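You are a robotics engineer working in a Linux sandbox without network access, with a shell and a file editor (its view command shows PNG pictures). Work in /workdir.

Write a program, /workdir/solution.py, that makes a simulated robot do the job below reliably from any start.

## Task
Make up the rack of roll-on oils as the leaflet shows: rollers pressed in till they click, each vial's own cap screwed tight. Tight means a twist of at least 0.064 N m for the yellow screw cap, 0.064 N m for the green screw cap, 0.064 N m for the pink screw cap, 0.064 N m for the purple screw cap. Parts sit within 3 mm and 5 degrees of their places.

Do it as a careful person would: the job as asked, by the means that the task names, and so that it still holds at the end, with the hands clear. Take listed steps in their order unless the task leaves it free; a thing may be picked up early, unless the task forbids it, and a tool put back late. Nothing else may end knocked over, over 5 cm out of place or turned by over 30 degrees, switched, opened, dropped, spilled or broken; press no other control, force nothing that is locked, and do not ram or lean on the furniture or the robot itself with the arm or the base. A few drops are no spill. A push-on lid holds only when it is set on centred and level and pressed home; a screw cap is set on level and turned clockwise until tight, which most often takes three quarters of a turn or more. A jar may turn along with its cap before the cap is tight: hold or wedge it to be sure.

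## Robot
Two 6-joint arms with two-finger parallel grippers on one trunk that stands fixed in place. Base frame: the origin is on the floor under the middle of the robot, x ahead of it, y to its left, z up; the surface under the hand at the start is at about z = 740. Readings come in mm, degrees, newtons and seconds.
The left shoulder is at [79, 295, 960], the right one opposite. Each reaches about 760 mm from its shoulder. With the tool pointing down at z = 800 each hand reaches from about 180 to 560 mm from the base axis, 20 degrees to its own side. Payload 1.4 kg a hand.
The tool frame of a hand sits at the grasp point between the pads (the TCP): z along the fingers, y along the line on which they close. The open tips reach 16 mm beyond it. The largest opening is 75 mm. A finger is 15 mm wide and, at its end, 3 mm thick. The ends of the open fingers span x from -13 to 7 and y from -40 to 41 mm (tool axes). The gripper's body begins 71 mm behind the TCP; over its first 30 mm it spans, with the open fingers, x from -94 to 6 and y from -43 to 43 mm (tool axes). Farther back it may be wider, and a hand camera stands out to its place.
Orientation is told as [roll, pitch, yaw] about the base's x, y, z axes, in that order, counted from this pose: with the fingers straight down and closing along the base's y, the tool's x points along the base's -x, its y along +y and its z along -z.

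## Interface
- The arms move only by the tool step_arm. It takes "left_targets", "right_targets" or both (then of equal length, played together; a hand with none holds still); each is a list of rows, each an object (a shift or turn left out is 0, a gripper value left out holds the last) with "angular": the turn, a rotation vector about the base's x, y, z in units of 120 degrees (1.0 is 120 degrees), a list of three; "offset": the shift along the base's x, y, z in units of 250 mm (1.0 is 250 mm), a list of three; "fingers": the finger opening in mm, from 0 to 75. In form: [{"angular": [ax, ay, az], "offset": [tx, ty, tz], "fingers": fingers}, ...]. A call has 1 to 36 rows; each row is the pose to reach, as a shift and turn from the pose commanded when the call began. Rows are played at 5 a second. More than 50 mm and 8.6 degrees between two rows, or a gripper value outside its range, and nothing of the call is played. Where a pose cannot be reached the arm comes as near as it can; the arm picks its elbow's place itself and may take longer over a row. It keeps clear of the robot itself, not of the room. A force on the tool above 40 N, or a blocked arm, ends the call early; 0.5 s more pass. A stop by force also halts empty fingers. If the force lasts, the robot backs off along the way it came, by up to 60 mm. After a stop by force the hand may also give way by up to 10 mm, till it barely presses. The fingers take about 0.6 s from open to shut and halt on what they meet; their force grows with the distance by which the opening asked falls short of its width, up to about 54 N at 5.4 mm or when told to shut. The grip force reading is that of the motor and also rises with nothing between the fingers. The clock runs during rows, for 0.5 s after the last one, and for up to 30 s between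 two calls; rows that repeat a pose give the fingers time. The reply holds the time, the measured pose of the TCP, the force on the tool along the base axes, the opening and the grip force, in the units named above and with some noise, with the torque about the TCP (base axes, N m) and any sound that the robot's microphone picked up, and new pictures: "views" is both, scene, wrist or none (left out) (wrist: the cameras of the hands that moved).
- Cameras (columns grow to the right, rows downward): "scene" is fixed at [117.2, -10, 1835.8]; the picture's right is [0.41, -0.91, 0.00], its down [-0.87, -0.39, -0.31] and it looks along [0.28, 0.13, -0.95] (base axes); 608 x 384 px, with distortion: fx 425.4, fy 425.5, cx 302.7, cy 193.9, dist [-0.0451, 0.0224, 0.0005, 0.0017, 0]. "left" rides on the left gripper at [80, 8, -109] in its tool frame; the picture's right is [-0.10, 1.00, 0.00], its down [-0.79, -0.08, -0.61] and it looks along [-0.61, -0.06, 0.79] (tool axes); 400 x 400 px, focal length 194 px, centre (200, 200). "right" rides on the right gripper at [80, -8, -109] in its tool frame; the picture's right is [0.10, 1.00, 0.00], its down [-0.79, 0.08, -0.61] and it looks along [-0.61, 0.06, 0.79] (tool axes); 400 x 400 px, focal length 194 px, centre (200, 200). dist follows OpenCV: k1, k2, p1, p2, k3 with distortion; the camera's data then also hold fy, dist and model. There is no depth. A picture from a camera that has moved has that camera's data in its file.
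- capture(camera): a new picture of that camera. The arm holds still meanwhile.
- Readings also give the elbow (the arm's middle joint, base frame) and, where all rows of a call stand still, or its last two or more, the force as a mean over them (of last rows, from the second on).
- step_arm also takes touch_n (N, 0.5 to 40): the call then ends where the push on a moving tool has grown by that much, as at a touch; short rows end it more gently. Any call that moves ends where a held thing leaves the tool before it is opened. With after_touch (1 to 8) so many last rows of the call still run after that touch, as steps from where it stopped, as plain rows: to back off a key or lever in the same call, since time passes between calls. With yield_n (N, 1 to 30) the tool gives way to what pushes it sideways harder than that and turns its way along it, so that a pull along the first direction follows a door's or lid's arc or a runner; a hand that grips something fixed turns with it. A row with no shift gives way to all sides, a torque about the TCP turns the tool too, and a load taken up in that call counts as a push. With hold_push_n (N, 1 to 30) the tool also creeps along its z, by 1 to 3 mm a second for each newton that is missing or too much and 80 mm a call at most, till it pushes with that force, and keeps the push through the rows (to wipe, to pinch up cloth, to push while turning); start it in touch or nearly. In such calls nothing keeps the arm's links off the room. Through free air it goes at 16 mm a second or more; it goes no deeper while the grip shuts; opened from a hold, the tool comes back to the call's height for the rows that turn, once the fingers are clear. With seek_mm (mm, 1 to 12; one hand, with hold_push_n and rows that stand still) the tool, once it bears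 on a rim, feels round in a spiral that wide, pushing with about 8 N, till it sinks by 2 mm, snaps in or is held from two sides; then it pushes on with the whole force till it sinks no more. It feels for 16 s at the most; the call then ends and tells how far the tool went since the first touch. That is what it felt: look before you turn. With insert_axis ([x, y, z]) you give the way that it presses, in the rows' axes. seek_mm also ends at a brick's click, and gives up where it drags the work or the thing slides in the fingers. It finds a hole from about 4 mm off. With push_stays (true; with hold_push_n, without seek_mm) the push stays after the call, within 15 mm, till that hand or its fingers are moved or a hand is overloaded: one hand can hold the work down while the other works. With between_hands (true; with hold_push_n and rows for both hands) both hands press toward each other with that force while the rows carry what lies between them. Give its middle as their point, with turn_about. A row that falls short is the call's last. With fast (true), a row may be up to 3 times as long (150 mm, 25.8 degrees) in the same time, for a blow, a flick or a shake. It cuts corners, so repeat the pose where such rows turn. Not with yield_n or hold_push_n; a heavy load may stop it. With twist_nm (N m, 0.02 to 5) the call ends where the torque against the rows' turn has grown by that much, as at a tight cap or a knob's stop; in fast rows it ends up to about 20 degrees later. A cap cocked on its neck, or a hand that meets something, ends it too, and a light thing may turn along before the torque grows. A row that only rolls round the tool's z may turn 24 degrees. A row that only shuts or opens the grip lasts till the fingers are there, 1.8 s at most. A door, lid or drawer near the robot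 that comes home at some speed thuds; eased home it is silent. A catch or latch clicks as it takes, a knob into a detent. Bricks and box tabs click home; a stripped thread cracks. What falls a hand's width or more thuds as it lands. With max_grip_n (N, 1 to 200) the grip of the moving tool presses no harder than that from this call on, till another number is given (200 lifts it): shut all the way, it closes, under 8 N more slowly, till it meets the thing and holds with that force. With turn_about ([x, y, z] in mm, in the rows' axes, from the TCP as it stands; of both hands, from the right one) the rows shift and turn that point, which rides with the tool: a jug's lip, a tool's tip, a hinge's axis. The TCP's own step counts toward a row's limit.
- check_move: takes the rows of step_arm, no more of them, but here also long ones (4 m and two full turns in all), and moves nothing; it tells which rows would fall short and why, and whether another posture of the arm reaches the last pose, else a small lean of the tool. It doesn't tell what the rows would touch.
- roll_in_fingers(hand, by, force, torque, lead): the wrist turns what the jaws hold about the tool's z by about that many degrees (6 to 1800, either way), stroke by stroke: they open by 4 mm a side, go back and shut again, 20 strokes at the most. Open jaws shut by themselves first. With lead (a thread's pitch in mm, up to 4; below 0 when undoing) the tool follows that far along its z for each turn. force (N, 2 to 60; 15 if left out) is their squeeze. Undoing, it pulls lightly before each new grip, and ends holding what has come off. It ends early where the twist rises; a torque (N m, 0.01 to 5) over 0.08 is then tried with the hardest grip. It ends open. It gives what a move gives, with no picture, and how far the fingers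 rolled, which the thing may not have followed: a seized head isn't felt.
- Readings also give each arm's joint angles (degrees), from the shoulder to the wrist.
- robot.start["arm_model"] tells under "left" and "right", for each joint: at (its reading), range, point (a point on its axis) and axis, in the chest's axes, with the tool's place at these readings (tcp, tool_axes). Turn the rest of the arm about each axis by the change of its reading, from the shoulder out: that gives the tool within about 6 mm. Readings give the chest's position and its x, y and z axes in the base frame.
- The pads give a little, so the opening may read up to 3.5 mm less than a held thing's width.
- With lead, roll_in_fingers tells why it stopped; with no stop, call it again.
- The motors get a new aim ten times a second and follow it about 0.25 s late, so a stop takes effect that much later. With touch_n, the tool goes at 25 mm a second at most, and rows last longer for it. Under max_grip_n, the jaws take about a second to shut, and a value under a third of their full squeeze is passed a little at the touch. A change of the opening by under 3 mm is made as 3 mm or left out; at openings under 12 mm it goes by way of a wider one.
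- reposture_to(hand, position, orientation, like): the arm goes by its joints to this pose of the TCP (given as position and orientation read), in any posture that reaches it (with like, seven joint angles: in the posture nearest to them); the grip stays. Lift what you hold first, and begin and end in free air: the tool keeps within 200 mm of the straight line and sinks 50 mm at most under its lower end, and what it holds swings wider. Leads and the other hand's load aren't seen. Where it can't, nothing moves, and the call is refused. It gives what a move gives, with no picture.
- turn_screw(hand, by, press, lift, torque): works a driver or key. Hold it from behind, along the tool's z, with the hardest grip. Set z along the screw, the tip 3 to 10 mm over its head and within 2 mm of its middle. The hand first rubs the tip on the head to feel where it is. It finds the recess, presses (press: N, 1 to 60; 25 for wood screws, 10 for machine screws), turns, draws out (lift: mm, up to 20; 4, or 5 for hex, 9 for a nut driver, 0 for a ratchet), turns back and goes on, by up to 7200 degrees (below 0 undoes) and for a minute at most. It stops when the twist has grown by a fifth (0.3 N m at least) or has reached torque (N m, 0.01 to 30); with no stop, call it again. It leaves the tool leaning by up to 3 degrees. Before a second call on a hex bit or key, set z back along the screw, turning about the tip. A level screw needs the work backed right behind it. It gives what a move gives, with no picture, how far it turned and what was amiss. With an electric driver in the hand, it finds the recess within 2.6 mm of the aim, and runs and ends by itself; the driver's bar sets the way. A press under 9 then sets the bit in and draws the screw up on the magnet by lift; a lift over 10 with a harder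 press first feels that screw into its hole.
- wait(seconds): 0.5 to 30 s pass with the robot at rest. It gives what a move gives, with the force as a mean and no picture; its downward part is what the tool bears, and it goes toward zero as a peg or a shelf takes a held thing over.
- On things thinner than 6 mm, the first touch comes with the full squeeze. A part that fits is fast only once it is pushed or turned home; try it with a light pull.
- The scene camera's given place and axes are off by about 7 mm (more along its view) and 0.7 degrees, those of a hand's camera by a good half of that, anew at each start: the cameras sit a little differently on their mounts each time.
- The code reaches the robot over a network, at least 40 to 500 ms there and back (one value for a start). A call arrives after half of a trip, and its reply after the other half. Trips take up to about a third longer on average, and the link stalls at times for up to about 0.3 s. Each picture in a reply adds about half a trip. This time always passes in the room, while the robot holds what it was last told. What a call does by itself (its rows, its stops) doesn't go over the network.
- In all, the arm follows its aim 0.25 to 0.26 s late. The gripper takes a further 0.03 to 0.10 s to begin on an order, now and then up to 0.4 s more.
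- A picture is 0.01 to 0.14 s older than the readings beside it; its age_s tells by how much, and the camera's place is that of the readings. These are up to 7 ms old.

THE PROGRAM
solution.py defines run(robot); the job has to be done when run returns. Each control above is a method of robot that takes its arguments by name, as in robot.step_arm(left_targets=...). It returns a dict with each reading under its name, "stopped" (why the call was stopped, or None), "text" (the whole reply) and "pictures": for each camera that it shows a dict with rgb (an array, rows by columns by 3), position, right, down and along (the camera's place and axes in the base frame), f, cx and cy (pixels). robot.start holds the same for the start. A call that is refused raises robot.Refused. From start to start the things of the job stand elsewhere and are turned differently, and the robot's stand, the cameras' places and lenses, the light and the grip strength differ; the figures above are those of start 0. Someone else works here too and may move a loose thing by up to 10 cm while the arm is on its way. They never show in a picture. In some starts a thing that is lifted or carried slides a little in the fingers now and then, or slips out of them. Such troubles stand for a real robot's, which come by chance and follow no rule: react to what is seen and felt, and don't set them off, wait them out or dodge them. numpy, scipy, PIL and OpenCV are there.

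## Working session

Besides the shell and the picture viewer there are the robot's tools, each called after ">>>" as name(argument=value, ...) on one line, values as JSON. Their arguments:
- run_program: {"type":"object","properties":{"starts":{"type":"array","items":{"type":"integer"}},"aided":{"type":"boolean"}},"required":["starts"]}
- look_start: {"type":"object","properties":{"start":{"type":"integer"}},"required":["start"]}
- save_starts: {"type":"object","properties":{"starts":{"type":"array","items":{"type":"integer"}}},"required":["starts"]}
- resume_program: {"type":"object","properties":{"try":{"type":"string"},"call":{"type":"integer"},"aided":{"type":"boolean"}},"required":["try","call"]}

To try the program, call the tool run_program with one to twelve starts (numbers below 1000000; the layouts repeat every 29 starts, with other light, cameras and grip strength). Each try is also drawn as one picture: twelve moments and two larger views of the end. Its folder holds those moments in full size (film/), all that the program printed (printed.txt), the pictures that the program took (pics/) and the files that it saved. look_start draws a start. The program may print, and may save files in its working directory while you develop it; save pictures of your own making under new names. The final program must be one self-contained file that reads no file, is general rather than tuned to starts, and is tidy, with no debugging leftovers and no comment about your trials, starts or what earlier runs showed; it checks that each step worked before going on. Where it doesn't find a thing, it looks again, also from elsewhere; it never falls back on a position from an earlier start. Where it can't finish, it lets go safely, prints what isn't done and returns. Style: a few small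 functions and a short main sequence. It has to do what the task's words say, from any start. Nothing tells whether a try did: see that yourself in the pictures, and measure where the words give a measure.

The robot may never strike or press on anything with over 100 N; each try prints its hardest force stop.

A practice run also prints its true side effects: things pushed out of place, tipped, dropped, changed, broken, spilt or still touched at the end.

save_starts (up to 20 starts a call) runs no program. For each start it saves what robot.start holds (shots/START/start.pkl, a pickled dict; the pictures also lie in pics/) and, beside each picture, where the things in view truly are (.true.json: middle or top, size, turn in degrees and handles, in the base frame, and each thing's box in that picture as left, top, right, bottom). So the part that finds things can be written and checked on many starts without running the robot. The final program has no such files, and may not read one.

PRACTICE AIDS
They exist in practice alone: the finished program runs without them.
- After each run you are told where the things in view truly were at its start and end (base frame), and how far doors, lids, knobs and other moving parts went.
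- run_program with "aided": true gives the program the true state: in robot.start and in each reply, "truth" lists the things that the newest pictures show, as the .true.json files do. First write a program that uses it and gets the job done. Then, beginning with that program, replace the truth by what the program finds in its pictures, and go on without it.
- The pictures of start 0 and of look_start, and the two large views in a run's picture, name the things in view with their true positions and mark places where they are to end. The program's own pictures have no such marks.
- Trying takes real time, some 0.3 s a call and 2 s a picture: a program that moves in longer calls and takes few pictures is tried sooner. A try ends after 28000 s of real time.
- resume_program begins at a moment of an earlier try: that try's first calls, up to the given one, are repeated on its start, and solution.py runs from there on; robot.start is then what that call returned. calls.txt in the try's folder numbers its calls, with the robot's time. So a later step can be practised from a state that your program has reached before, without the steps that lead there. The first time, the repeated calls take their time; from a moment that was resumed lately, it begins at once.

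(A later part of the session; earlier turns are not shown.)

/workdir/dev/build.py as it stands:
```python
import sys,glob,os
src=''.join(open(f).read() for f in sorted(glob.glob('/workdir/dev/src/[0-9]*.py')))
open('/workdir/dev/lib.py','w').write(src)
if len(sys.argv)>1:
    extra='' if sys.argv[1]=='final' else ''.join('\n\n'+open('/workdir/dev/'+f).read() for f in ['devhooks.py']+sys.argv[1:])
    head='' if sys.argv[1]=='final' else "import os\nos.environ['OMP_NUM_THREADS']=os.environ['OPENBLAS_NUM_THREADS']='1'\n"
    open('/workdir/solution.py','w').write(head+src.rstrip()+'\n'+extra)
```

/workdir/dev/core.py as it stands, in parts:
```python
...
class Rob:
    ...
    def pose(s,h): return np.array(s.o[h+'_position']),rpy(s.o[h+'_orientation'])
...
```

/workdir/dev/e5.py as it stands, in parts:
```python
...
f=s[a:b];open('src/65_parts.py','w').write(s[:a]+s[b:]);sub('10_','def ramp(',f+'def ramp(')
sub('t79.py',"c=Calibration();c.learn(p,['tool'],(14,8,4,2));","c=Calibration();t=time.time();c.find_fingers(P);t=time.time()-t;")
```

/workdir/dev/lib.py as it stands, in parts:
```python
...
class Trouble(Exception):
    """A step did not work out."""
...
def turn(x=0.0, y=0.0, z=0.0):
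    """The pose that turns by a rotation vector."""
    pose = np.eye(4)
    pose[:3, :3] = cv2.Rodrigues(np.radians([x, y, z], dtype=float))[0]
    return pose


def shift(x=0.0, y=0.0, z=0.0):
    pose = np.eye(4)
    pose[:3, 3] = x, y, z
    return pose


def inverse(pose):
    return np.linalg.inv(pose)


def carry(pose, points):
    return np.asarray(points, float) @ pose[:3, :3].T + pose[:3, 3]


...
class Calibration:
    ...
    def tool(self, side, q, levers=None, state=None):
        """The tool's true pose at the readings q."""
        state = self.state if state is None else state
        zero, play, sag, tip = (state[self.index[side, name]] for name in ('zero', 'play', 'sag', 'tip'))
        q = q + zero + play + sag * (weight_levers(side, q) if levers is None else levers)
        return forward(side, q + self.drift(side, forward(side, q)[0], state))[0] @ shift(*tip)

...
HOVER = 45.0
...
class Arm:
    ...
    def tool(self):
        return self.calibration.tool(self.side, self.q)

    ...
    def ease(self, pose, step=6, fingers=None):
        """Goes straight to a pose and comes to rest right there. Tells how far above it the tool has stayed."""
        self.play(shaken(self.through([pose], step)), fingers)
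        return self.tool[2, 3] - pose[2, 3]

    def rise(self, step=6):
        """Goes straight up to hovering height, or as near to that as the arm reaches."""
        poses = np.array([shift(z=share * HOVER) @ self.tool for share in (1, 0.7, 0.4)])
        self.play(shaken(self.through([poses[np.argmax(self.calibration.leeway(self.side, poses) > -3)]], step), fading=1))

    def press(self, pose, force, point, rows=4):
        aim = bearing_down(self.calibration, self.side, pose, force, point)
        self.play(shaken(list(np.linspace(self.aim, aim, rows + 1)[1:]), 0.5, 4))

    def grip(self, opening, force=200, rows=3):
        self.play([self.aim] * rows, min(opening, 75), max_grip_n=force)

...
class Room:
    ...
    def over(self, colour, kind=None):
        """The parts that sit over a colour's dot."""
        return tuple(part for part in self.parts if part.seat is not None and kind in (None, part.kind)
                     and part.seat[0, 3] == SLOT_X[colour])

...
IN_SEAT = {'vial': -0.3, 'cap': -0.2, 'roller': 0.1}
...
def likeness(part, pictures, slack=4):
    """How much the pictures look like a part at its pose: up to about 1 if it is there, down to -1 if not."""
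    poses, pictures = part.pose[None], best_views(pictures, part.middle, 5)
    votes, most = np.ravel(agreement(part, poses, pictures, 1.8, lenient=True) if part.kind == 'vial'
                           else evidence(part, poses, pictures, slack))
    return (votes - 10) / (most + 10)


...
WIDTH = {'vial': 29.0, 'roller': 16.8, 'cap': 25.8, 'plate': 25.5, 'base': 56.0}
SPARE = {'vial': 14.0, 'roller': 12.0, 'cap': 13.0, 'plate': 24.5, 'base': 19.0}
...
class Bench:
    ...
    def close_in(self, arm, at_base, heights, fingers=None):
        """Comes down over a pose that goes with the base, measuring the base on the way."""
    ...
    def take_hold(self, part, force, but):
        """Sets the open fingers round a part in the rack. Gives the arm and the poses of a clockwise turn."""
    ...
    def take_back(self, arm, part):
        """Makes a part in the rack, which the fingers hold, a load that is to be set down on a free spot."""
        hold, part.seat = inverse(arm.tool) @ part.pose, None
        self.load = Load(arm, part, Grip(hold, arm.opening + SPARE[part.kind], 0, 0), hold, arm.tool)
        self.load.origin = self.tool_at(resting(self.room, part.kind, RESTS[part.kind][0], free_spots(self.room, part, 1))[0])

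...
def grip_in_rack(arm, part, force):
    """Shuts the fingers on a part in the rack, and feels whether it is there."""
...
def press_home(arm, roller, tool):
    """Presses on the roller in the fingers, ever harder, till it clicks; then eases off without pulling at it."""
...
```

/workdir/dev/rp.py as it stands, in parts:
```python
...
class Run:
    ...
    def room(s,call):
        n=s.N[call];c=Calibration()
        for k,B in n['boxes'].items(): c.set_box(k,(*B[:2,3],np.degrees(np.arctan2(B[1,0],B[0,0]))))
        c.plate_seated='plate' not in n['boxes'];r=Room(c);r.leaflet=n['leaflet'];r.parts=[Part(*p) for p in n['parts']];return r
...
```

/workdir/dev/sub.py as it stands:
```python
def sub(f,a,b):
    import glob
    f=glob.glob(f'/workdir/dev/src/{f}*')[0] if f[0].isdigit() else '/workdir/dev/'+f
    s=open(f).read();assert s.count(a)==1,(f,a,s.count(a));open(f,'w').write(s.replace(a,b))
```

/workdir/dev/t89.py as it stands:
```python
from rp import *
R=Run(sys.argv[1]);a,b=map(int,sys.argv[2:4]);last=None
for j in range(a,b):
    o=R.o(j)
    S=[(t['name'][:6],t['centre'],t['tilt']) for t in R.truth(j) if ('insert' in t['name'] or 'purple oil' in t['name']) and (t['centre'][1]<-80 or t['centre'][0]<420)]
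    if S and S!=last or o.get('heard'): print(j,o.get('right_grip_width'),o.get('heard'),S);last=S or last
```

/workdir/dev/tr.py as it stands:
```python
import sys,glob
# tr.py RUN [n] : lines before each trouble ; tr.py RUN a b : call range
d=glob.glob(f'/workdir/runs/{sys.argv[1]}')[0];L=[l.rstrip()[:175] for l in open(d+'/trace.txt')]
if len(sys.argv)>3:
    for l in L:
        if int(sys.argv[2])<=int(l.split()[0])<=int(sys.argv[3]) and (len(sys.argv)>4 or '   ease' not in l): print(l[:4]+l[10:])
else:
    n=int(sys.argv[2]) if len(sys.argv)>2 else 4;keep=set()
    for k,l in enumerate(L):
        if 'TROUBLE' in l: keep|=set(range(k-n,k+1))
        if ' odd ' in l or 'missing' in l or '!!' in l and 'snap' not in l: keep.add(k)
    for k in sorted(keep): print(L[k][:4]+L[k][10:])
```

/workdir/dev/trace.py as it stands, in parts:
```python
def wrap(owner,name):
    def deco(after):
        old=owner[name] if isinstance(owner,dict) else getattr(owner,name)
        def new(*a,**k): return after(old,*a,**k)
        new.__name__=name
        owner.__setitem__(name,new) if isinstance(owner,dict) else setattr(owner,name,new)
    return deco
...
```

```bash
cd /workdir/dev; cat > ed7.py <<'EOF'
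from sub import sub
sub('70_', '''        """Comes down over a pose that goes with the base, measuring the base on the way."""''',
 '''        """Comes down over a pose that goes with the base, measuring the base on the way. Gives the pictures."""''')
sub('70_', """                raise Trouble('the base is no longer where it was')
""", """                raise Trouble('the base is no longer where it was')
        return pictures
""")
sub('70_', '''        """Sets the open fingers round a part in the rack. Gives the arm and the poses of a clockwise turn."""''',
 '''        """Sets the open fingers round a part in the rack. Gives the arm, the poses of a clockwise turn and close pictures."""''')
sub('70_', "        self.close_in(arm, lambda: shift(*(part.pose - planned)[:3, 3]) @ sweep[0], (HOVER, 22), opening)",
 "        pictures = self.close_in(arm, lambda: shift(*(part.pose - planned)[:3, 3]) @ sweep[0], (HOVER, 22), opening)")
sub('70_', "        return arm, sweep\n", "        return arm, sweep, pictures\n")
sub('80_', "    arm, sweep = bench.take_hold(cap, 28, below)", "    arm, sweep, _ = bench.take_hold(cap, 28, below)")
sub('80_', """    roller, = bench.room.over(colour, 'roller')
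    if not roller.clicked:
        arm, sweep = bench.take_hold(roller, 26, vial)
        arm.ease(shift(z=3.5) @ sweep[0], 2)
        grip_in_rack(arm, roller, 35)
        press_home(arm, roller, shift(z=1) @ sweep[0])
        if not roller.clicked:
            bench.take_back(arm, roller)
            raise Trouble(f'the roller does not click into the {colour} vial')
        arm.grip(WIDTH['roller'] + SPARE['roller'])
        arm.rise()
""", """    roller, = bench.room.over(colour, 'roller')
    if not roller.clicked:
        press_again(bench, roller, vial)
    if not roller.clicked:
        raise Trouble(f'the roller does not click into the {colour} vial')
""")
sub('80_', '''def fit_roller(bench, colour):
''', '''def press_again(bench, roller, vial):
    """Takes a roller in a vial's neck higher up and presses it home. One that lies askew there is taken off."""
    arm, sweep, pictures = bench.take_hold(roller, 26, vial)
    arm.ease(shift(z=3.5) @ sweep[0], 2)
    grip_in_rack(arm, roller, 35)
    if likeness(roller, pictures, 2) < IN_SEAT['roller']:
        bench.take_back(arm, roller)
        raise Trouble('a roller lies askew on its vial')
    press_home(arm, roller, shift(z=1) @ sweep[0])
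    arm.grip(WIDTH['roller'] + SPARE['roller'])
    arm.rise()


def fit_roller(bench, colour):
''')
EOF
python3 ed7.py; cat > exp13.py <<'EOF'
RESUME='/workdir/runs/039_start2035/cp_235_fit_rollerpurple.pkl';MAX_TROUBLES=3;STOP_AFTER=10
FIRST=[1,1]
@wrap(Bench,'lower_in')
def _(f,b,seat,but,entry,depth,limit):
    if FIRST[0]: FIRST[0]=0;limit=99
    return f(b,seat,but,entry,depth,limit)
@wrap(G,'press_home')
def _(f,arm,roller,tool):
    if FIRST[1]:
        FIRST[1]=0;arm.press(shift(z=-1)@tool,2,carry(inverse(tool),roller.pose[:3,3]));tool[2,3]+=9
    else: f(arm,roller,tool)
EOF
python3 build.py trace.py exp13.py
```

```text
(no output)
```

>>> resume_program(try="039_start2035", call=235, aided=true)

```text
start 2035: the program ran to its end; ended at 776 s after 118 calls; force stops 0; side effects: none; picture: runs/042_start2035/film.png
truly, at the start (base frame, mm): bamboo base middle [445.0, -20.0, 763.0], turned -90.0 degrees; hole plate middle [545.0, -10.0, 756.0], turned -90.0 degrees; yellow oil vial middle [479.0, 193.0, 786.0], turned -89.0 degrees; green oil vial middle [400.0, 194.0, 786.0], turned -77.0 degrees; pink oil vial middle [554.0, 255.0, 786.0], turned 4.0 degrees; purple oil vial middle [340.0, -32.0, 754.0], turned -90.0 degrees; roller insert middle [644.0, -145.0, 751.0], turned 65.0 degrees; yellow screw cap middle [465.0, -288.0, 763.0], turned 43.0 degrees; roller insert middle [610.0, -114.0, 760.0], turned 89.0 degrees; green screw cap middle [386.0, -196.0, 763.0], turned 113.0 degrees; roller insert middle [591.0, -313.0, 760.0], turned 56.0 degrees; pink screw cap middle [442.0, -195.0, 763.0], turned 38.0 degrees; roller insert middle [516.0, -199.0, 760.0], turned 78.0 degrees; purple screw cap middle [444.0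, -342.0, 763.0], turned 60.0 degrees; oil board middle [505.0, -20.0, 744.0], turned -90.0 degrees; roller block middle [560.0, -248.0, 755.0], turned -90.0 degrees
truly, at the end (base frame, mm): bamboo base middle [446.0, -21.0, 763.0], turned -90.0 degrees; hole plate middle [446.0, -21.0, 778.0], turned -90.0 degrees; yellow oil vial middle [446.0, 64.0, 792.0], turned -104.0 degrees; green oil vial middle [446.0, 7.0, 792.0], turned -104.0 degrees; pink oil vial middle [446.0, -49.0, 792.0], turned -34.0 degrees; purple oil vial middle [446.0, -105.0, 792.0], turned -69.0 degrees; roller insert middle [446.0, -105.0, 832.0], turned -82.0 degrees; yellow screw cap middle [465.0, -288.0, 763.0], turned 43.0 degrees; roller insert middle [446.0, -49.0, 832.0], turned 96.0 degrees; green screw cap middle [386.0, -196.0, 763.0], turned 113.0 degrees; roller insert middle [446.0, 7.0, 832.0], turned 94.0 degrees; pink screw cap middle [442.0, -195.0, 763.0], turned 38.0 degrees; roller insert middle [446.0, 64.0, 832.0], turned 108.0 degrees; purple screw cap middle [444.0, -342.0, 763.0], turned 60.0 degrees; oil board middle [505.0, -20.0, 744.0], turned -90.0 degrees; roller block middle [560.0, -248.0, 755.0], turned -90.0 degrees
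Trouble: a roller lies askew on its vial.
calls 353 t 776 cpu 18 MB 443
```

```bash
cd /workdir/dev; python3 tr.py 042_start2035 245 500 x | cut -c1-130 | grep -v "press\|ease" | head -50; python3 t89.py 042_start2035 250 275
```

```text
 245   load 15.4 true-est in tool [0.1 1.1 0.8] T0/0
 245   pick opening 15.4 true-est in tool [0.1 1.1 0.8] T0/0
 247   load 15.4 true-est in tool [-1.9  0.3  0.3] T1/1
 247   look base [74. 30.] err [-0.7 -0.3]
 249   load 15.4 true-est in tool [-1.   0.1  0. ] T0/0
 249   look base [72. 28.] err [-0.7 -0.2]
 249   AIM ERROR roller [1.1 1.4] z 0.5 target [-0.4 -0.8]
 256   look base [75. 25.] err [-1.5  0.2]
 258   look base [68. 27.] err [-1.4  0.3]
 261 TROUBLE a roller lies askew on its vial.
 301 SURVEY {'block': [559.0, -248.0, 90.0], 'base': [444.0, -21.0, 270.0], 'board': [503.0, -20.0, -90.0]}
 301   rack ['vial roller!', 'vial roller!', 'vial roller!', 'vial']
 301   look round roller T 90
 308   locate roller [318.   9. 748.] T90 | true T90 err [-1.4 -0.1  0.4] q 0.35
 308 plan roller left lean -40 cost 2  -> [320. 100. 740.] T0
 310   locate roller [318.   9. 748.] T90 | true T90 err [-1.2  0.4  0.4] q 0.35
 312   locate roller [319.   9. 748.] T90 | true T90 err [-0.8  0.4  0.4] q 0.17
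 317   load 15.4 true-est in tool [-0.9  0.7  0.7] T90/90
 317   pick opening 15.4 true-est in tool [-0.9  0.7  0.7] T90/90
 321 plan roller right lean 10 cost 0  -> goal
 324   locate roller [322. 104. 749.] T135 | true T0 err [ 0.7  3.1 -1.8] q 0.31
 324   look round roller T 135
 331   locate roller [320. 101. 751.] T0 | true T0 err [-1.5  0.2  0. ] q 0.40
 331 plan roller right lean 10 cost 0  -> goal
 334   locate roller [320. 101. 751.] T0 | true T0 err [-1.1 -0.3  0. ] q 0.37
 336   locate roller [320. 100. 751.] T0 | true T0 err [-1.6 -1.1  0. ] q 0.47
 341   load 15.6 true-est in tool [-1.8 -1.2 -1. ] T1/0
 341   pick opening 15.6 true-est in tool [-1.8 -1.2 -1. ] T1/0
 343   load 15.6 true-est in tool [-2.4  0.1 -1. ] T0/0
 343   look base [74. 32.] err [-0.9  0.7]
 345   load 15.6 true-est in tool [-2.5 -0.5 -1.2] T0/0
 345   look base [71. 29.] err [-1.2  1.2]
 345   AIM ERROR roller [1.4 1.8] z 1.6 target [ 0.8 -1.2]
 349    !! snap None
250 15.4 None [('purple', [445.0, -106.0, 792.0], 0), ('roller', [447.0, -105.0, 844.0], 0)]
251 15.4 None [('purple', [448.0, -104.0, 793.0], 5), ('roller', [453.0, -101.0, 840.0], 2)]
252 15.4 None [('purple', [448.0, -104.0, 793.0], 6), ('roller', [453.0, -100.0, 840.0], 2)]
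253 27.5 None [('purple', [445.0, -106.0, 792.0], 0), ('roller', [443.0, -107.0, 836.0], 70)]
259 27.5 None [('purple', [445.0, -106.0, 792.0], 0), ('roller', [443.0, -107.0, 836.0], 72)]
260 27.5 None [('purple', [445.0, -106.0, 792.0], 0), ('roller', [443.0, -107.0, 836.0], 66)]
261 16.7 None [('purple', [446.0, -105.0, 792.0], 1), ('roller', [447.0, -104.0, 839.0], 40)]
266 16.7 None [('purple', [446.0, -105.0, 792.0], 0), ('roller', [445.0, -104.0, 880.0], 40)]
268 16.7 None [('purple', [446.0, -105.0, 792.0], 0), ('roller', [324.0, 2.0, 805.0], 40)]
269 16.7 None [('purple', [446.0, -105.0, 792.0], 0), ('roller', [322.0, 1.0, 758.0], 40)]
270 28.8 None [('purple', [446.0, -105.0, 792.0], 0), ('roller', [320.0, 9.0, 748.0], 90)]
```

```bash
cd /workdir/dev; python3 build.py trace.py; rm -rf src_040; cp -r src src_043; tail -3 ../solution.py | cut -c1-80
```

```text
    except SystemExit: pass
    except Exception: traceback.print_exc()
    finally: SPY.save();print('calls',SPY.n,'t',round(SPY.t),'cpu',round(time.pr
```

>>> run_program(starts=[3025,3026,3027,3028,3029,3030,3031,3032,3033,3034,3035,3036], aided=true)

```text
start 3025: the program ran to its end; ended at 1401 s after 616 calls; force stops 0; side effects: none; picture: runs/043_start3025/film.png
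truly, at the start (base frame, mm): bamboo base middle [445.0, 80.0, 763.0], turned -90.0 degrees; hole plate middle [545.0, 90.0, 756.0], turned -90.0 degrees; yellow oil vial middle [525.0, 260.0, 786.0], turned -90.0 degrees; green oil vial middle [450.0, 298.0, 786.0], turned -166.0 degrees; pink oil vial middle [520.0, 363.0, 786.0], turned -145.0 degrees; purple oil vial middle [412.0, 418.0, 786.0], turned -14.0 degrees; roller insert middle [614.0, 44.0, 760.0], turned 69.0 degrees; yellow screw cap middle [653.0, -215.0, 753.0], turned 93.0 degrees; roller insert middle [637.0, 175.0, 751.0], turned 126.0 degrees; green screw cap middle [447.0, -104.0, 763.0], turned -141.0 degrees; roller insert middle [511.0, -106.0, 760.0], turned -93.0 degrees; pink screw cap middle [514.0, -236.0, 763.0], turned -25.0 degrees; roller insert middle [521.0, -176.0, 757.0], turned 86.0 degrees; purple screw cap middle [301.0, -138.0, 754.0], turned -86.0 degrees
truly, at the end (base frame, mm): bamboo base middle [447.0, 82.0, 763.0], turned -91.0 degrees; hole plate middle [447.0, 82.0, 778.0], turned -91.0 degrees; yellow oil vial middle [448.0, 167.0, 792.0], turned 78.0 degrees; green oil vial middle [446.0, 109.0, 792.0], turned -5.0 degrees; pink oil vial middle [445.0, 54.0, 792.0], turned -27.0 degrees; purple oil vial middle [445.0, -1.0, 792.0], turned 106.0 degrees; yellow screw cap middle [448.0, 167.0, 833.0], turned 125.0 degrees; green screw cap middle [446.0, 109.0, 833.0], turned -115.0 degrees; pink screw cap middle [445.0, 54.0, 833.0], turned -12.0 degrees; purple screw cap middle [445.0, -1.0, 833.0], turned -65.0 degrees
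Trouble: the fingers did not close on the roller.
The rack is made up.
calls 616 t 1401 cpu 67 MB 457

start 3026: the program ran to its end; ended at 1402 s after 639 calls; force stops 0; side effects: none; picture: runs/043_start3026/film.png
truly, at the start (base frame, mm): bamboo base middle [445.0, 180.0, 763.0], turned -90.0 degrees; hole plate middle [586.0, 289.0, 756.0], turned 65.0 degrees; yellow oil vial middle [449.0, 490.0, 786.0], turned 76.0 degrees; green oil vial middle [446.0, 341.0, 786.0], turned 16.0 degrees; pink oil vial middle [596.0, 449.0, 786.0], turned -167.0 degrees; purple oil vial middle [388.0, 384.0, 786.0], turned 110.0 degrees; roller insert middle [634.0, -11.0, 751.0], turned -97.0 degrees; yellow screw cap middle [623.0, -75.0, 763.0], turned -16.0 degrees; roller insert middle [650.0, 48.0, 751.0], turned 174.0 degrees; green screw cap middle [409.0, -6.0, 763.0], turned -35.0 degrees; roller insert middle [552.0, -157.0, 760.0], turned 111.0 degrees; pink screw cap middle [466.0, -194.0, 753.0], turned -10.0 degrees; roller insert middle [521.0, -17.0, 760.0], turned 2.0 degrees; purple screw cap middle [350.0, -64.0, 754.0], turned -90.0 degrees
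truly, at the end (base frame, mm): bamboo base middle [446.0, 181.0, 763.0], turned -91.0 degrees; hole plate middle [446.0, 181.0, 778.0], turned 89.0 degrees; yellow oil vial middle [448.0, 266.0, 792.0], turned -145.0 degrees; green oil vial middle [446.0, 210.0, 792.0], turned 148.0 degrees; pink oil vial middle [445.0, 153.0, 792.0], turned -44.0 degrees; purple oil vial middle [444.0, 98.0, 792.0], turned 179.0 degrees; yellow screw cap middle [448.0, 266.0, 833.0], turned 50.0 degrees; green screw cap middle [446.0, 210.0, 833.0], turned -37.0 degrees; pink screw cap middle [445.0, 153.0, 833.0], turned 172.0 degrees; purple screw cap middle [444.0, 98.0, 833.0], turned -86.0 degrees
Trouble: the left arm was stopped: stopped in row 5 (left hand): the held thing left the tool; the commanded pose is now the measured one.
The rack is made up.
calls 639 t 1402 cpu 76 MB 457

start 3027: the program ran to its end; ended at 1467 s after 625 calls; force stops 0; side effects: none; picture: runs/043_start3027/film.png
truly, at the start (base frame, mm): bamboo base middle [445.0, 130.0, 763.0], turned -90.0 degrees; hole plate middle [545.0, 140.0, 756.0], turned -90.0 degrees; yellow oil vial middle [334.0, 246.0, 754.0], turned -93.0 degrees; green oil vial middle [446.0, 462.0, 786.0], turned -114.0 degrees; pink oil vial middle [677.0, 344.0, 754.0], turned -87.0 degrees; purple oil vial middle [387.0, 297.0, 786.0], turned 71.0 degrees; roller insert middle [609.0, 55.0, 760.0], turned 31.0 degrees; yellow screw cap middle [479.0, -88.0, 763.0], turned -7.0 degrees; roller insert middle [534.0, -88.0, 760.0], turned 119.0 degrees; green screw cap middle [490.0, -45.0, 763.0], turned -90.0 degrees; roller insert middle [555.0, -201.0, 760.0], turned 88.0 degrees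; pink screw cap middle [613.0, -119.0, 763.0], turned -19.0 degrees; roller insert middle [507.0, -224.0, 748.0], turned 24.0 degrees; purple screw cap middle [408.0, -86.0, 763.0], turned 176.0 degrees; oil board middle [505.0, 130.0, 744.0], turned -90.0 degrees
truly, at the end (base frame, mm): bamboo base middle [447.0, 131.0, 763.0], turned -91.0 degrees; hole plate middle [447.0, 131.0, 778.0], turned -91.0 degrees; yellow oil vial middle [447.0, 216.0, 792.0], turned -10.0 degrees; green oil vial middle [447.0, 160.0, 792.0], turned 29.0 degrees; pink oil vial middle [446.0, 104.0, 792.0], turned -14.0 degrees; purple oil vial middle [445.0, 48.0, 792.0], turned -164.0 degrees; yellow screw cap middle [447.0, 216.0, 833.0], turned 6.0 degrees; green screw cap middle [447.0, 160.0, 833.0], turned -74.0 degrees; pink screw cap middle [446.0, 104.0, 833.0], turned 11.0 degrees; purple screw cap middle [445.0, 48.0, 833.0], turned 165.0 degrees; oil board middle [505.0, 130.0, 744.0], turned -90.0 degrees
The rack is made up.
calls 625 t 1467 cpu 84 MB 457

start 3028: the program ran to its end; ended at 1575 s after 667 calls; force stops 0; side effects: none; picture: runs/043_start3028/film.png
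truly, at the start (base frame, mm): bamboo base middle [445.0, 80.0, 763.0], turned -90.0 degrees; hole plate middle [545.0, 90.0, 756.0], turned -90.0 degrees; yellow oil vial middle [462.0, 395.0, 786.0], turned 69.0 degrees; green oil vial middle [423.0, 335.0, 786.0], turned -33.0 degrees; pink oil vial middle [616.0, 318.0, 786.0], turned 42.0 degrees; purple oil vial middle [340.0, 274.0, 754.0], turned -91.0 degrees; roller insert middle [615.0, 77.0, 760.0], turned 108.0 degrees; yellow screw cap middle [654.0, -217.0, 753.0], turned 92.0 degrees; roller insert middle [546.0, -48.0, 760.0], turned -95.0 degrees; green screw cap middle [659.0, -148.0, 753.0], turned -98.0 degrees; roller insert middle [487.0, -236.0, 760.0], turned 96.0 degrees; pink screw cap middle [494.0, -70.0, 763.0], turned -66.0 degrees; roller insert middle [505.0, -159.0, 760.0], turned -78.0 degrees; purple screw cap middle [403.0, -258.0, 763.0], turned 49.0 degrees; oil board middle [505.0, 80.0, 744.0], turned -90.0 degrees; roller block middle [560.0, -148.0, 755.0], turned -90.0 degrees
truly, at the end (base frame, mm): bamboo base middle [447.0, 82.0, 763.0], turned -91.0 degrees; hole plate middle [447.0, 82.0, 778.0], turned -91.0 degrees; yellow oil vial middle [447.0, 167.0, 792.0], turned -149.0 degrees; green oil vial middle [446.0, 111.0, 792.0], turned 108.0 degrees; pink oil vial middle [446.0, 54.0, 792.0], turned -179.0 degrees; purple oil vial middle [445.0, -1.0, 792.0], turned -123.0 degrees; yellow screw cap middle [447.0, 167.0, 833.0], turned -110.0 degrees; green screw cap middle [446.0, 111.0, 833.0], turned -50.0 degrees; pink screw cap middle [446.0, 54.0, 833.0], turned -74.0 degrees; purple screw cap middle [445.0, -1.0, 833.0], turned 54.0 degrees; oil board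 middle [505.0, 80.0, 744.0], turned -90.0 degrees; roller block middle [560.0, -148.0, 755.0], turned -90.0 degrees
Trouble: the left arm was stopped: stopped in row 5 (left hand): the held thing left the tool; the commanded pose is now the measured one.
The rack is made up.
calls 667 t 1575 cpu 92 MB 457

start 3029: the program ran to its end; ended at 1487 s after 619 calls; force stops 0; side effects: none; picture: runs/043_start3029/film.png
truly, at the start (base frame, mm): bamboo base middle [445.0, 80.0, 763.0], turned -90.0 degrees; hole plate middle [545.0, 90.0, 756.0], turned -90.0 degrees; yellow oil vial middle [462.0, 261.0, 786.0], turned 69.0 degrees; green oil vial middle [448.0, 396.0, 786.0], turned 45.0 degrees; pink oil vial middle [578.0, 352.0, 786.0], turned -142.0 degrees; purple oil vial middle [347.0, 128.0, 754.0], turned 96.0 degrees; roller insert middle [674.0, 56.0, 748.0], turned 159.0 degrees; yellow screw cap middle [511.0, -100.0, 763.0], turned 176.0 degrees; roller insert middle [600.0, 96.0, 760.0], turned 55.0 degrees; green screw cap middle [387.0, -46.0, 763.0], turned -11.0 degrees; roller insert middle [622.0, -193.0, 760.0], turned 127.0 degrees; pink screw cap middle [461.0, -248.0, 763.0], turned -8.0 degrees; roller insert middle [453.0, -76.0, 760.0], turned 131.0 degrees; purple screw cap middle [432.0, -148.0, 763.0], turned 44.0 degrees; oil board middle [505.0, 80.0, 744.0], turned -90.0 degrees; roller block middle [560.0, -148.0, 755.0], turned -90.0 degrees
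truly, at the end (base frame, mm): bamboo base middle [446.0, 82.0, 763.0], turned -91.0 degrees; hole plate middle [446.0, 82.0, 778.0], turned -91.0 degrees; yellow oil vial middle [446.0, 167.0, 792.0], turned -150.0 degrees; green oil vial middle [446.0, 111.0, 792.0], turned 163.0 degrees; pink oil vial middle [445.0, 54.0, 792.0], turned -8.0 degrees; purple oil vial middle [444.0, -1.0, 792.0], turned -1.0 degrees; yellow screw cap middle [446.0, 167.0, 833.0], turned -150.0 degrees; green screw cap middle [446.0, 111.0, 833.0], turned 70.0 degrees; pink screw cap middle [445.0, 54.0, 833.0], turned 29.0 degrees; purple screw cap middle [444.0, -1.0, 833.0], turned 36.0 degrees; oil board middle [505.0, 80.0, 744.0], turned -90.0 degrees; roller block middle [560.0, -148.0, 755.0], turned -90.0 degrees
Trouble: the plate is no longer where it was.
The rack is made up.
calls 619 t 1487 cpu 88 MB 457

start 3030: the program ran to its end; ended at 1259 s after 575 calls; force stops 0; side effects: none; picture: runs/043_start3030/film.png
truly, at the start (base frame, mm): bamboo base middle [445.0, 80.0, 763.0], turned -90.0 degrees; hole plate middle [545.0, 90.0, 756.0], turned -90.0 degrees; yellow oil vial middle [453.0, 236.0, 786.0], turned -55.0 degrees; green oil vial middle [465.0, 365.0, 786.0], turned 48.0 degrees; pink oil vial middle [607.0, 394.0, 786.0], turned 158.0 degrees; purple oil vial middle [403.0, 387.0, 786.0], turned -26.0 degrees; roller insert middle [643.0, 208.0, 751.0], turned 145.0 degrees; yellow screw cap middle [496.0, -294.0, 753.0], turned -174.0 degrees; roller insert middle [619.0, -3.0, 760.0], turned 76.0 degrees; green screw cap middle [486.0, -219.0, 763.0], turned 93.0 degrees; roller insert middle [597.0, -248.0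, 760.0], turned 11.0 degrees; pink screw cap middle [467.0, -171.0, 763.0], turned 166.0 degrees; roller insert middle [542.0, -244.0, 760.0], turned 39.0 degrees; purple screw cap middle [251.0, -117.0, 754.0], turned 85.0 degrees; oil board middle [505.0, 80.0, 744.0], turned -90.0 degrees; roller block middle [560.0, -148.0, 755.0], turned -90.0 degrees
truly, at the end (base frame, mm): bamboo base middle [446.0, 81.0, 763.0], turned -91.0 degrees; hole plate middle [447.0, 82.0, 778.0], turned -91.0 degrees; yellow oil vial middle [448.0, 166.0, 792.0], turned 116.0 degrees; green oil vial middle [447.0, 111.0, 792.0], turned -163.0 degrees; pink oil vial middle [446.0, 54.0, 792.0], turned -30.0 degrees; purple oil vial middle [444.0, -1.0, 792.0], turned 77.0 degrees; roller insert middle [444.0, -1.0, 832.0], turned -105.0 degrees; yellow screw cap middle [448.0, 166.0, 833.0], turned -39.0 degrees; green screw cap middle [447.0, 111.0, 833.0], turned 136.0 degrees; pink screw cap middle [446.0, 54.0, 833.0], turned -158.0 degrees; purple screw cap middle [444.0, -1.0, 833.0], turned 8.0 degrees; oil board middle [505.0, 80.0, 744.0], turned -90.0 degrees; roller block middle [560.0, -148.0, 755.0], turned -90.0 degrees
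Trouble: the right arm was stopped: out of reach.
The rack is made up.
calls 575 t 1259 cpu 59 MB 457

start 3031: the program ran to its end; ended at 1448 s after 609 calls; force stops 0; side effects: none; picture: runs/043_start3031/film.png
truly, at the start (base frame, mm): bamboo base middle [445.0, 80.0, 763.0], turned -90.0 degrees; hole plate middle [545.0, 90.0, 756.0], turned -90.0 degrees; yellow oil vial middle [487.0, 247.0, 786.0], turned -141.0 degrees; green oil vial middle [410.0, 336.0, 786.0], turned -22.0 degrees; pink oil vial middle [546.0, 342.0, 786.0], turned 39.0 degrees; purple oil vial middle [338.0, 184.0, 754.0], turned -85.0 degrees; roller insert middle [647.0, 73.0, 751.0], turned -115.0 degrees; yellow screw cap middle [656.0, -209.0, 753.0], turned 95.0 degrees; roller insert middle [636.0, 34.0, 751.0], turned -137.0 degrees; green screw cap middle [474.0, -219.0, 763.0], turned -73.0 degrees; roller insert middle [526.0, -50.0, 760.0], turned -18.0 degrees; pink screw cap middle [476.0, -99.0, 763.0], turned -167.0 degrees; roller insert middle [599.0, -259.0, 760.0], turned -63.0 degrees; purple screw cap middle [408.0, -286.0, 753.0], turned 2.0 degrees; oil board middle [505.0, 80.0, 744.0], turned -90.0 degrees; roller block middle [560.0, -148.0, 755.0], turned -90.0 degrees
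truly, at the end (base frame, mm): bamboo base middle [447.0, 81.0, 763.0], turned -91.0 degrees; hole plate middle [447.0, 81.0, 778.0], turned -91.0 degrees; yellow oil vial middle [448.0, 166.0, 792.0], turned 31.0 degrees; green oil vial middle [447.0, 110.0, 792.0], turned 122.0 degrees; pink oil vial middle [446.0, 54.0, 792.0], turned 148.0 degrees; purple oil vial middle [446.0, -2.0, 792.0], turned -144.0 degrees; roller insert middle [446.0, -2.0, 832.0], turned -71.0 degrees; yellow screw cap middle [448.0, 166.0, 833.0], turned -99.0 degrees; green screw cap middle [447.0, 110.0, 833.0], turned -42.0 degrees; pink screw cap middle [446.0, 54.0, 833.0], turned -174.0 degrees; purple screw cap middle [446.0, -2.0, 833.0], turned 46.0 degrees; oil board middle [505.0, 80.0, 744.0], turned -90.0 degrees; roller block middle [560.0, -148.0, 755.0], turned -90.0 degrees
The rack is made up.
calls 609 t 1448 cpu 75 MB 458

start 3032: the program ran to its end; ended at 1363 s after 558 calls; force stops 0; side effects: none; picture: runs/043_start3032/film.png
truly, at the start (base frame, mm): bamboo base middle [445.0, 30.0, 763.0], turned -90.0 degrees; hole plate middle [609.0, 123.0, 756.0], turned 99.0 degrees; yellow oil vial middle [452.0, 343.0, 786.0], turned -22.0 degrees; green oil vial middle [524.0, 200.0, 786.0], turned 98.0 degrees; pink oil vial middle [549.0, 322.0, 786.0], turned 13.0 degrees; purple oil vial middle [526.0, 108.0, 786.0], turned -115.0 degrees; roller insert middle [601.0, -164.0, 757.0], turned -93.0 degrees; yellow screw cap middle [622.0, -212.0, 763.0], turned -80.0 degrees; roller insert middle [595.0, -23.0, 760.0], turned 28.0 degrees; green screw cap middle [354.0, -127.0, 753.0], turned -95.0 degrees; roller insert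 middle [514.0, -162.0, 760.0], turned -133.0 degrees; pink screw cap middle [390.0, -90.0, 763.0], turned -88.0 degrees; roller insert middle [517.0, -263.0, 760.0], turned -105.0 degrees; purple screw cap middle [458.0, -293.0, 763.0], turned 172.0 degrees; roller block middle [560.0, -198.0, 755.0], turned -90.0 degrees; oil board middle [505.0, 30.0, 744.0], turned -90.0 degrees
truly, at the end (base frame, mm): bamboo base middle [447.0, 34.0, 763.0], turned -91.0 degrees; hole plate middle [446.0, 34.0, 778.0], turned 89.0 degrees; yellow oil vial middle [448.0, 119.0, 792.0], turned 103.0 degrees; green oil vial middle [446.0, 63.0, 792.0], turned -130.0 degrees; pink oil vial middle [445.0, 6.0, 792.0], turned 136.0 degrees; purple oil vial middle [443.0, -50.0, 792.0], turned 24.0 degrees; yellow screw cap middle [448.0, 119.0, 833.0], turned -67.0 degrees; green screw cap middle [446.0, 63.0, 833.0], turned -78.0 degrees; pink screw cap middle [445.0, 6.0, 833.0], turned -92.0 degrees; purple screw cap middle [443.0, -50.0, 833.0], turned -169.0 degrees; roller block middle [560.0, -198.0, 755.0], turned -90.0 degrees; oil board middle [505.0, 30.0, 744.0], turned -90.0 degrees
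The rack is made up.
calls 558 t 1362 cpu 64 MB 459

start 3033: the program ran to its end; ended at 1544 s after 679 calls; force stops 0; side effects: none; picture: runs/043_start3033/film.png
truly, at the start (base frame, mm): bamboo base middle [479.0, 62.0, 763.0], turned -82.0 degrees; hole plate middle [595.0, 90.0, 756.0], turned -90.0 degrees; yellow oil vial middle [437.0, 234.0, 786.0], turned 29.0 degrees; green oil vial middle [387.0, 333.0, 754.0], turned -86.0 degrees; pink oil vial middle [576.0, 379.0, 786.0], turned -42.0 degrees; purple oil vial middle [526.0, 459.0, 754.0], turned 173.0 degrees; roller insert middle [697.0, 121.0, 749.0], turned 97.0 degrees; yellow screw cap middle [553.0, -241.0, 763.0], turned -97.0 degrees; roller insert middle [582.0, -52.0, 760.0], turned 156.0 degrees; green screw cap middle [524.0, -129.0, 763.0], turned 75.0 degrees; roller insert middle [516.0, -194.0, 760.0], turned -123.0 degrees; pink screw cap middle [475.0, -100.0, 763.0], turned -90.0 degrees; roller insert middle [580.0, -115.0, 760.0], turned 140.0 degrees; purple screw cap middle [320.0, -171.0, 754.0], turned 94.0 degrees; oil board middle [555.0, 80.0, 744.0], turned -90.0 degrees
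truly, at the end (base frame, mm): bamboo base middle [480.0, 64.0, 763.0], turned -83.0 degrees; hole plate middle [481.0, 63.0, 778.0], turned -83.0 degrees; yellow oil vial middle [469.0, 147.0, 792.0], turned 178.0 degrees; green oil vial middle [476.0, 92.0, 792.0], turned -97.0 degrees; pink oil vial middle [485.0, 35.0, 792.0], turned 71.0 degrees; purple oil vial middle [492.0, -21.0, 792.0], turned -120.0 degrees; roller insert middle [492.0, -21.0, 832.0], turned -63.0 degrees; yellow screw cap middle [469.0, 147.0, 833.0], turned -45.0 degrees; green screw cap middle [476.0, 92.0, 833.0], turned 75.0 degrees; pink screw cap middle [485.0, 35.0, 833.0], turned -104.0 degrees; purple screw cap middle [492.0, -21.0, 833.0], turned 109.0 degrees; oil board middle [555.0, 80.0, 744.0], turned -90.0 degrees
The rack is made up.
calls 679 t 1544 cpu 87 MB 457

start 3034: the program ran to its end; ended at 1508 s after 618 calls; force stops 0; side effects: none; picture: runs/043_start3034/film.png
truly, at the start (base frame, mm): bamboo base middle [445.0, 130.0, 763.0], turned -90.0 degrees; hole plate middle [545.0, 140.0, 756.0], turned -90.0 degrees; yellow oil vial middle [398.0, 405.0, 786.0], turned -116.0 degrees; green oil vial middle [473.0, 289.0, 786.0], turned -127.0 degrees; pink oil vial middle [595.0, 376.0, 786.0], turned -172.0 degrees; purple oil vial middle [455.0, 463.0, 786.0], turned 80.0 degrees; roller insert middle [593.0, 19.0, 760.0], turned 145.0 degrees; yellow screw cap middle [654.0, -205.0, 753.0], turned -99.0 degrees; roller insert middle [597.0, -81.0, 760.0], turned 22.0 degrees; green screw cap middle [496.0, -77.0, 763.0], turned 80.0 degrees; roller insert middle [324.0, -11.0, 748.0], turned -49.0 degrees; pink screw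 cap middle [451.0, -22.0, 763.0], turned -8.0 degrees; roller insert middle [528.0, -13.0, 760.0], turned 3.0 degrees; purple screw cap middle [412.0, -157.0, 763.0], turned -156.0 degrees; oil board middle [505.0, 130.0, 744.0], turned -90.0 degrees
truly, at the end (base frame, mm): bamboo base middle [447.0, 132.0, 763.0], turned -91.0 degrees; hole plate middle [447.0, 132.0, 778.0], turned -91.0 degrees; yellow oil vial middle [448.0, 217.0, 792.0], turned 36.0 degrees; green oil vial middle [447.0, 161.0, 792.0], turned 11.0 degrees; pink oil vial middle [445.0, 105.0, 792.0], turned -36.0 degrees; purple oil vial middle [444.0, 49.0, 792.0], turned -177.0 degrees; yellow screw cap middle [448.0, 217.0, 833.0], turned 16.0 degrees; green screw cap middle [447.0, 161.0, 833.0], turned 64.0 degrees; pink screw cap middle [445.0, 105.0, 833.0], turned 3.0 degrees; purple screw cap middle [444.0, 49.0, 833.0], turned -159.0 degrees; oil board middle [505.0, 130.0, 744.0], turned -90.0 degrees
Trouble: the pink cap is no longer where it was.
The rack is made up.
calls 618 t 1508 cpu 71 MB 457

start 3035: the program ran to its end; ended at 1436 s after 637 calls; force stops 0; side effects: none; picture: runs/043_start3035/film.png
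truly, at the start (base frame, mm): bamboo base middle [434.0, 128.0, 763.0], turned -82.0 degrees; hole plate middle [589.0, 114.0, 756.0], turned 79.0 degrees; yellow oil vial middle [325.0, 329.0, 754.0], turned 90.0 degrees; green oil vial middle [446.0, 416.0, 786.0], turned -177.0 degrees; pink oil vial middle [510.0, 415.0, 786.0], turned 158.0 degrees; purple oil vial middle [467.0, 312.0, 786.0], turned 70.0 degrees; roller insert middle [541.0, -46.0, 760.0], turned 118.0 degrees; yellow screw cap middle [501.0, -252.0, 763.0], turned 77.0 degrees; roller insert middle [618.0, -97.0, 760.0], turned 33.0 degrees; green screw cap middle [490.0, -95.0, 763.0], turned -90.0 degrees; roller insert middle [613.0, -180.0, 760.0], turned -7.0 degrees; pink screw cap middle [640.0, -275.0, 753.0], turned 48.0 degrees; roller insert middle [507.0, -134.0, 760.0], turned 6.0 degrees; purple screw cap middle [353.0, -301.0, 754.0], turned 163.0 degrees; oil board middle [505.0, 80.0, 744.0], turned -90.0 degrees
truly, at the end (base frame, mm): bamboo base middle [436.0, 130.0, 763.0], turned -83.0 degrees; hole plate middle [436.0, 131.0, 778.0], turned 97.0 degrees; green oil vial middle [432.0, 159.0, 792.0], turned -49.0 degrees; pink oil vial middle [438.0, 103.0, 792.0], turned -91.0 degrees; purple oil vial middle [446.0, 48.0, 792.0], turned -141.0 degrees; green screw cap middle [432.0, 159.0, 833.0], turned -82.0 degrees; pink screw cap middle [438.0, 103.0, 833.0], turned -143.0 degrees; purple screw cap middle [446.0, 48.0, 833.0], turned -153.0 degrees; oil board middle [505.0, 80.0, 744.0], turned -90.0 degrees
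The rack is made up.
calls 637 t 1436 cpu 69 MB 457

start 3036: the program ran to its end; ended at 1781 s after 773 calls; force stops 0; side effects: none; picture: runs/043_start3036/film.png
truly, at the start (base frame, mm): bamboo base middle [444.0, 87.0, 763.0], turned -91.0 degrees; hole plate middle [584.0, 156.0, 756.0], turned 93.0 degrees; yellow oil vial middle [438.0, 366.0, 786.0], turned 22.0 degrees; green oil vial middle [340.0, 261.0, 754.0], turned -93.0 degrees; pink oil vial middle [560.0, 410.0, 786.0], turned 63.0 degrees; purple oil vial middle [341.0, 403.0, 754.0], turned 95.0 degrees; roller insert middle [632.0, -17.0, 752.0], turned -100.0 degrees; yellow screw cap middle [645.0, -262.0, 753.0], turned 60.0 degrees; roller insert middle [556.0, -74.0, 765.0], turned 53.0 degrees; green screw cap middle [510.0, -224.0, 763.0], turned -85.0 degrees; roller insert middle [339.0, -58.0, 748.0], turned 58.0 degrees; pink screw cap middle [357.0, -32.0, 753.0], turned 98.0 degrees; roller insert middle [594.0, -219.0, 757.0], turned 86.0 degrees; purple screw cap middle [430.0, -300.0, 754.0], turned -53.0 degrees; oil board middle [504.0, 86.0, 744.0], turned -91.0 degrees; roller block middle [557.0, -142.0, 755.0], turned -91.0 degrees
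truly, at the end (base frame, mm): bamboo base middle [446.0, 88.0, 763.0], turned -92.0 degrees; hole plate middle [446.0, 89.0, 778.0], turned 88.0 degrees; yellow oil vial middle [448.0, 173.0, 792.0], turned -180.0 degrees; green oil vial middle [446.0, 117.0, 792.0], turned 25.0 degrees; pink oil vial middle [445.0, 61.0, 792.0], turned 170.0 degrees; purple oil vial middle [443.0, 5.0, 792.0], turned 74.0 degrees; roller insert middle [443.0, 5.0, 832.0], turned 101.0 degrees; yellow screw cap middle [448.0, 173.0, 833.0], turned -157.0 degrees; green screw cap middle [446.0, 117.0, 833.0], turned -44.0 degrees; pink screw cap middle [445.0, 61.0, 833.0], turned 17.0 degrees; purple screw cap middle [443.0, 5.0, 833.0], turned -39.0 degrees; oil board middle [504.0, 86.0, 744.0], turned -91.0 degrees; roller block middle [556.0, -142.0, 755.0], turned -90.0 degrees
The rack is made up.
calls 773 t 1781 cpu 119 MB 457
```

```bash
cd /workdir/dev; python3 audit.py 043 2>&1 | tail -30; python3 t90.py 043 2>&1 | tail -8
```

```text
3025 [(540, 4), (540, 4), (541, 4), (540, 4)] [832, 832, 832, 832]
3026 [(540, 4), (540, 4), (540, 4), (541, 4)] [832, 832, 832, 832]
3027 [(540, 4), (540, 4), (540, 4), (541, 4)] [832, 832, 832, 832]
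3028 [(540, 4), (540, 4), (541, 4), (540, 4)] [832, 832, 832, 832]
3029 [(541, 4), (540, 4), (541, 4), (540, 4)] [832, 832, 832, 832]
3030 [(540, 4), (540, 4), (540, 4), (540, 4)] [832, 832, 832, 832]
3031 [(540, 4), (540, 4), (541, 4), (539, 4)] [832, 832, 832, 832]
3032 [(541, 4), (540, 4), (540, 4), (540, 4)] [832, 832, 832, 832]
3033 [(540, 4), (540, 4), (539, 4), (540, 4)] [832, 832, 832, 832]
3034 [(540, 4), (541, 4), (541, 4), (540, 4)] [832, 832, 832, 832]
3035 [(540, 4), (540, 4), (540, 4), (540, 4)] [832, 832, 832, 832]
3036 [(540, 4), (540, 4), (541, 4), (540, 4)] [832, 832, 832, 832]
rim [4.    4.59  7.25  8.635 8.8  ] [6.5   6.665 7.7   8.635 9.   ]
zerr [-0.7   -0.465  0.3    1.7    3.7  ] xy [1.49851485 1.98682896 2.50179785 2.53879674 2.78926514]
043_start3027 310 25 [0.0, -2.1, 1.1] [0.5] [-0.9] None 
043_start3032 146 30 [0.6, 0.9, 1.0] [1.0] [-0.8] None 
043_start3034 263 30 [0.9, 0.6, 0.7] [6.1, 5.9, 6.1, 6.0, 0.1] [-1.2] None 
043_start3035 255 25 [1.2, 0.6, 3.7] [4.2, 4.0, 0.7] [-1.3] None 
043_start3035 298 30 [1.3, 1.5, 1.7] [7.3, 6.8, 7.0, 6.9, 1.0] [-0.7] pop 
043_start3036 389 10 [0.5, -1.0, -0.1] [7.4, 7.6, 7.4, 1.3] [-0.6] 1 
```

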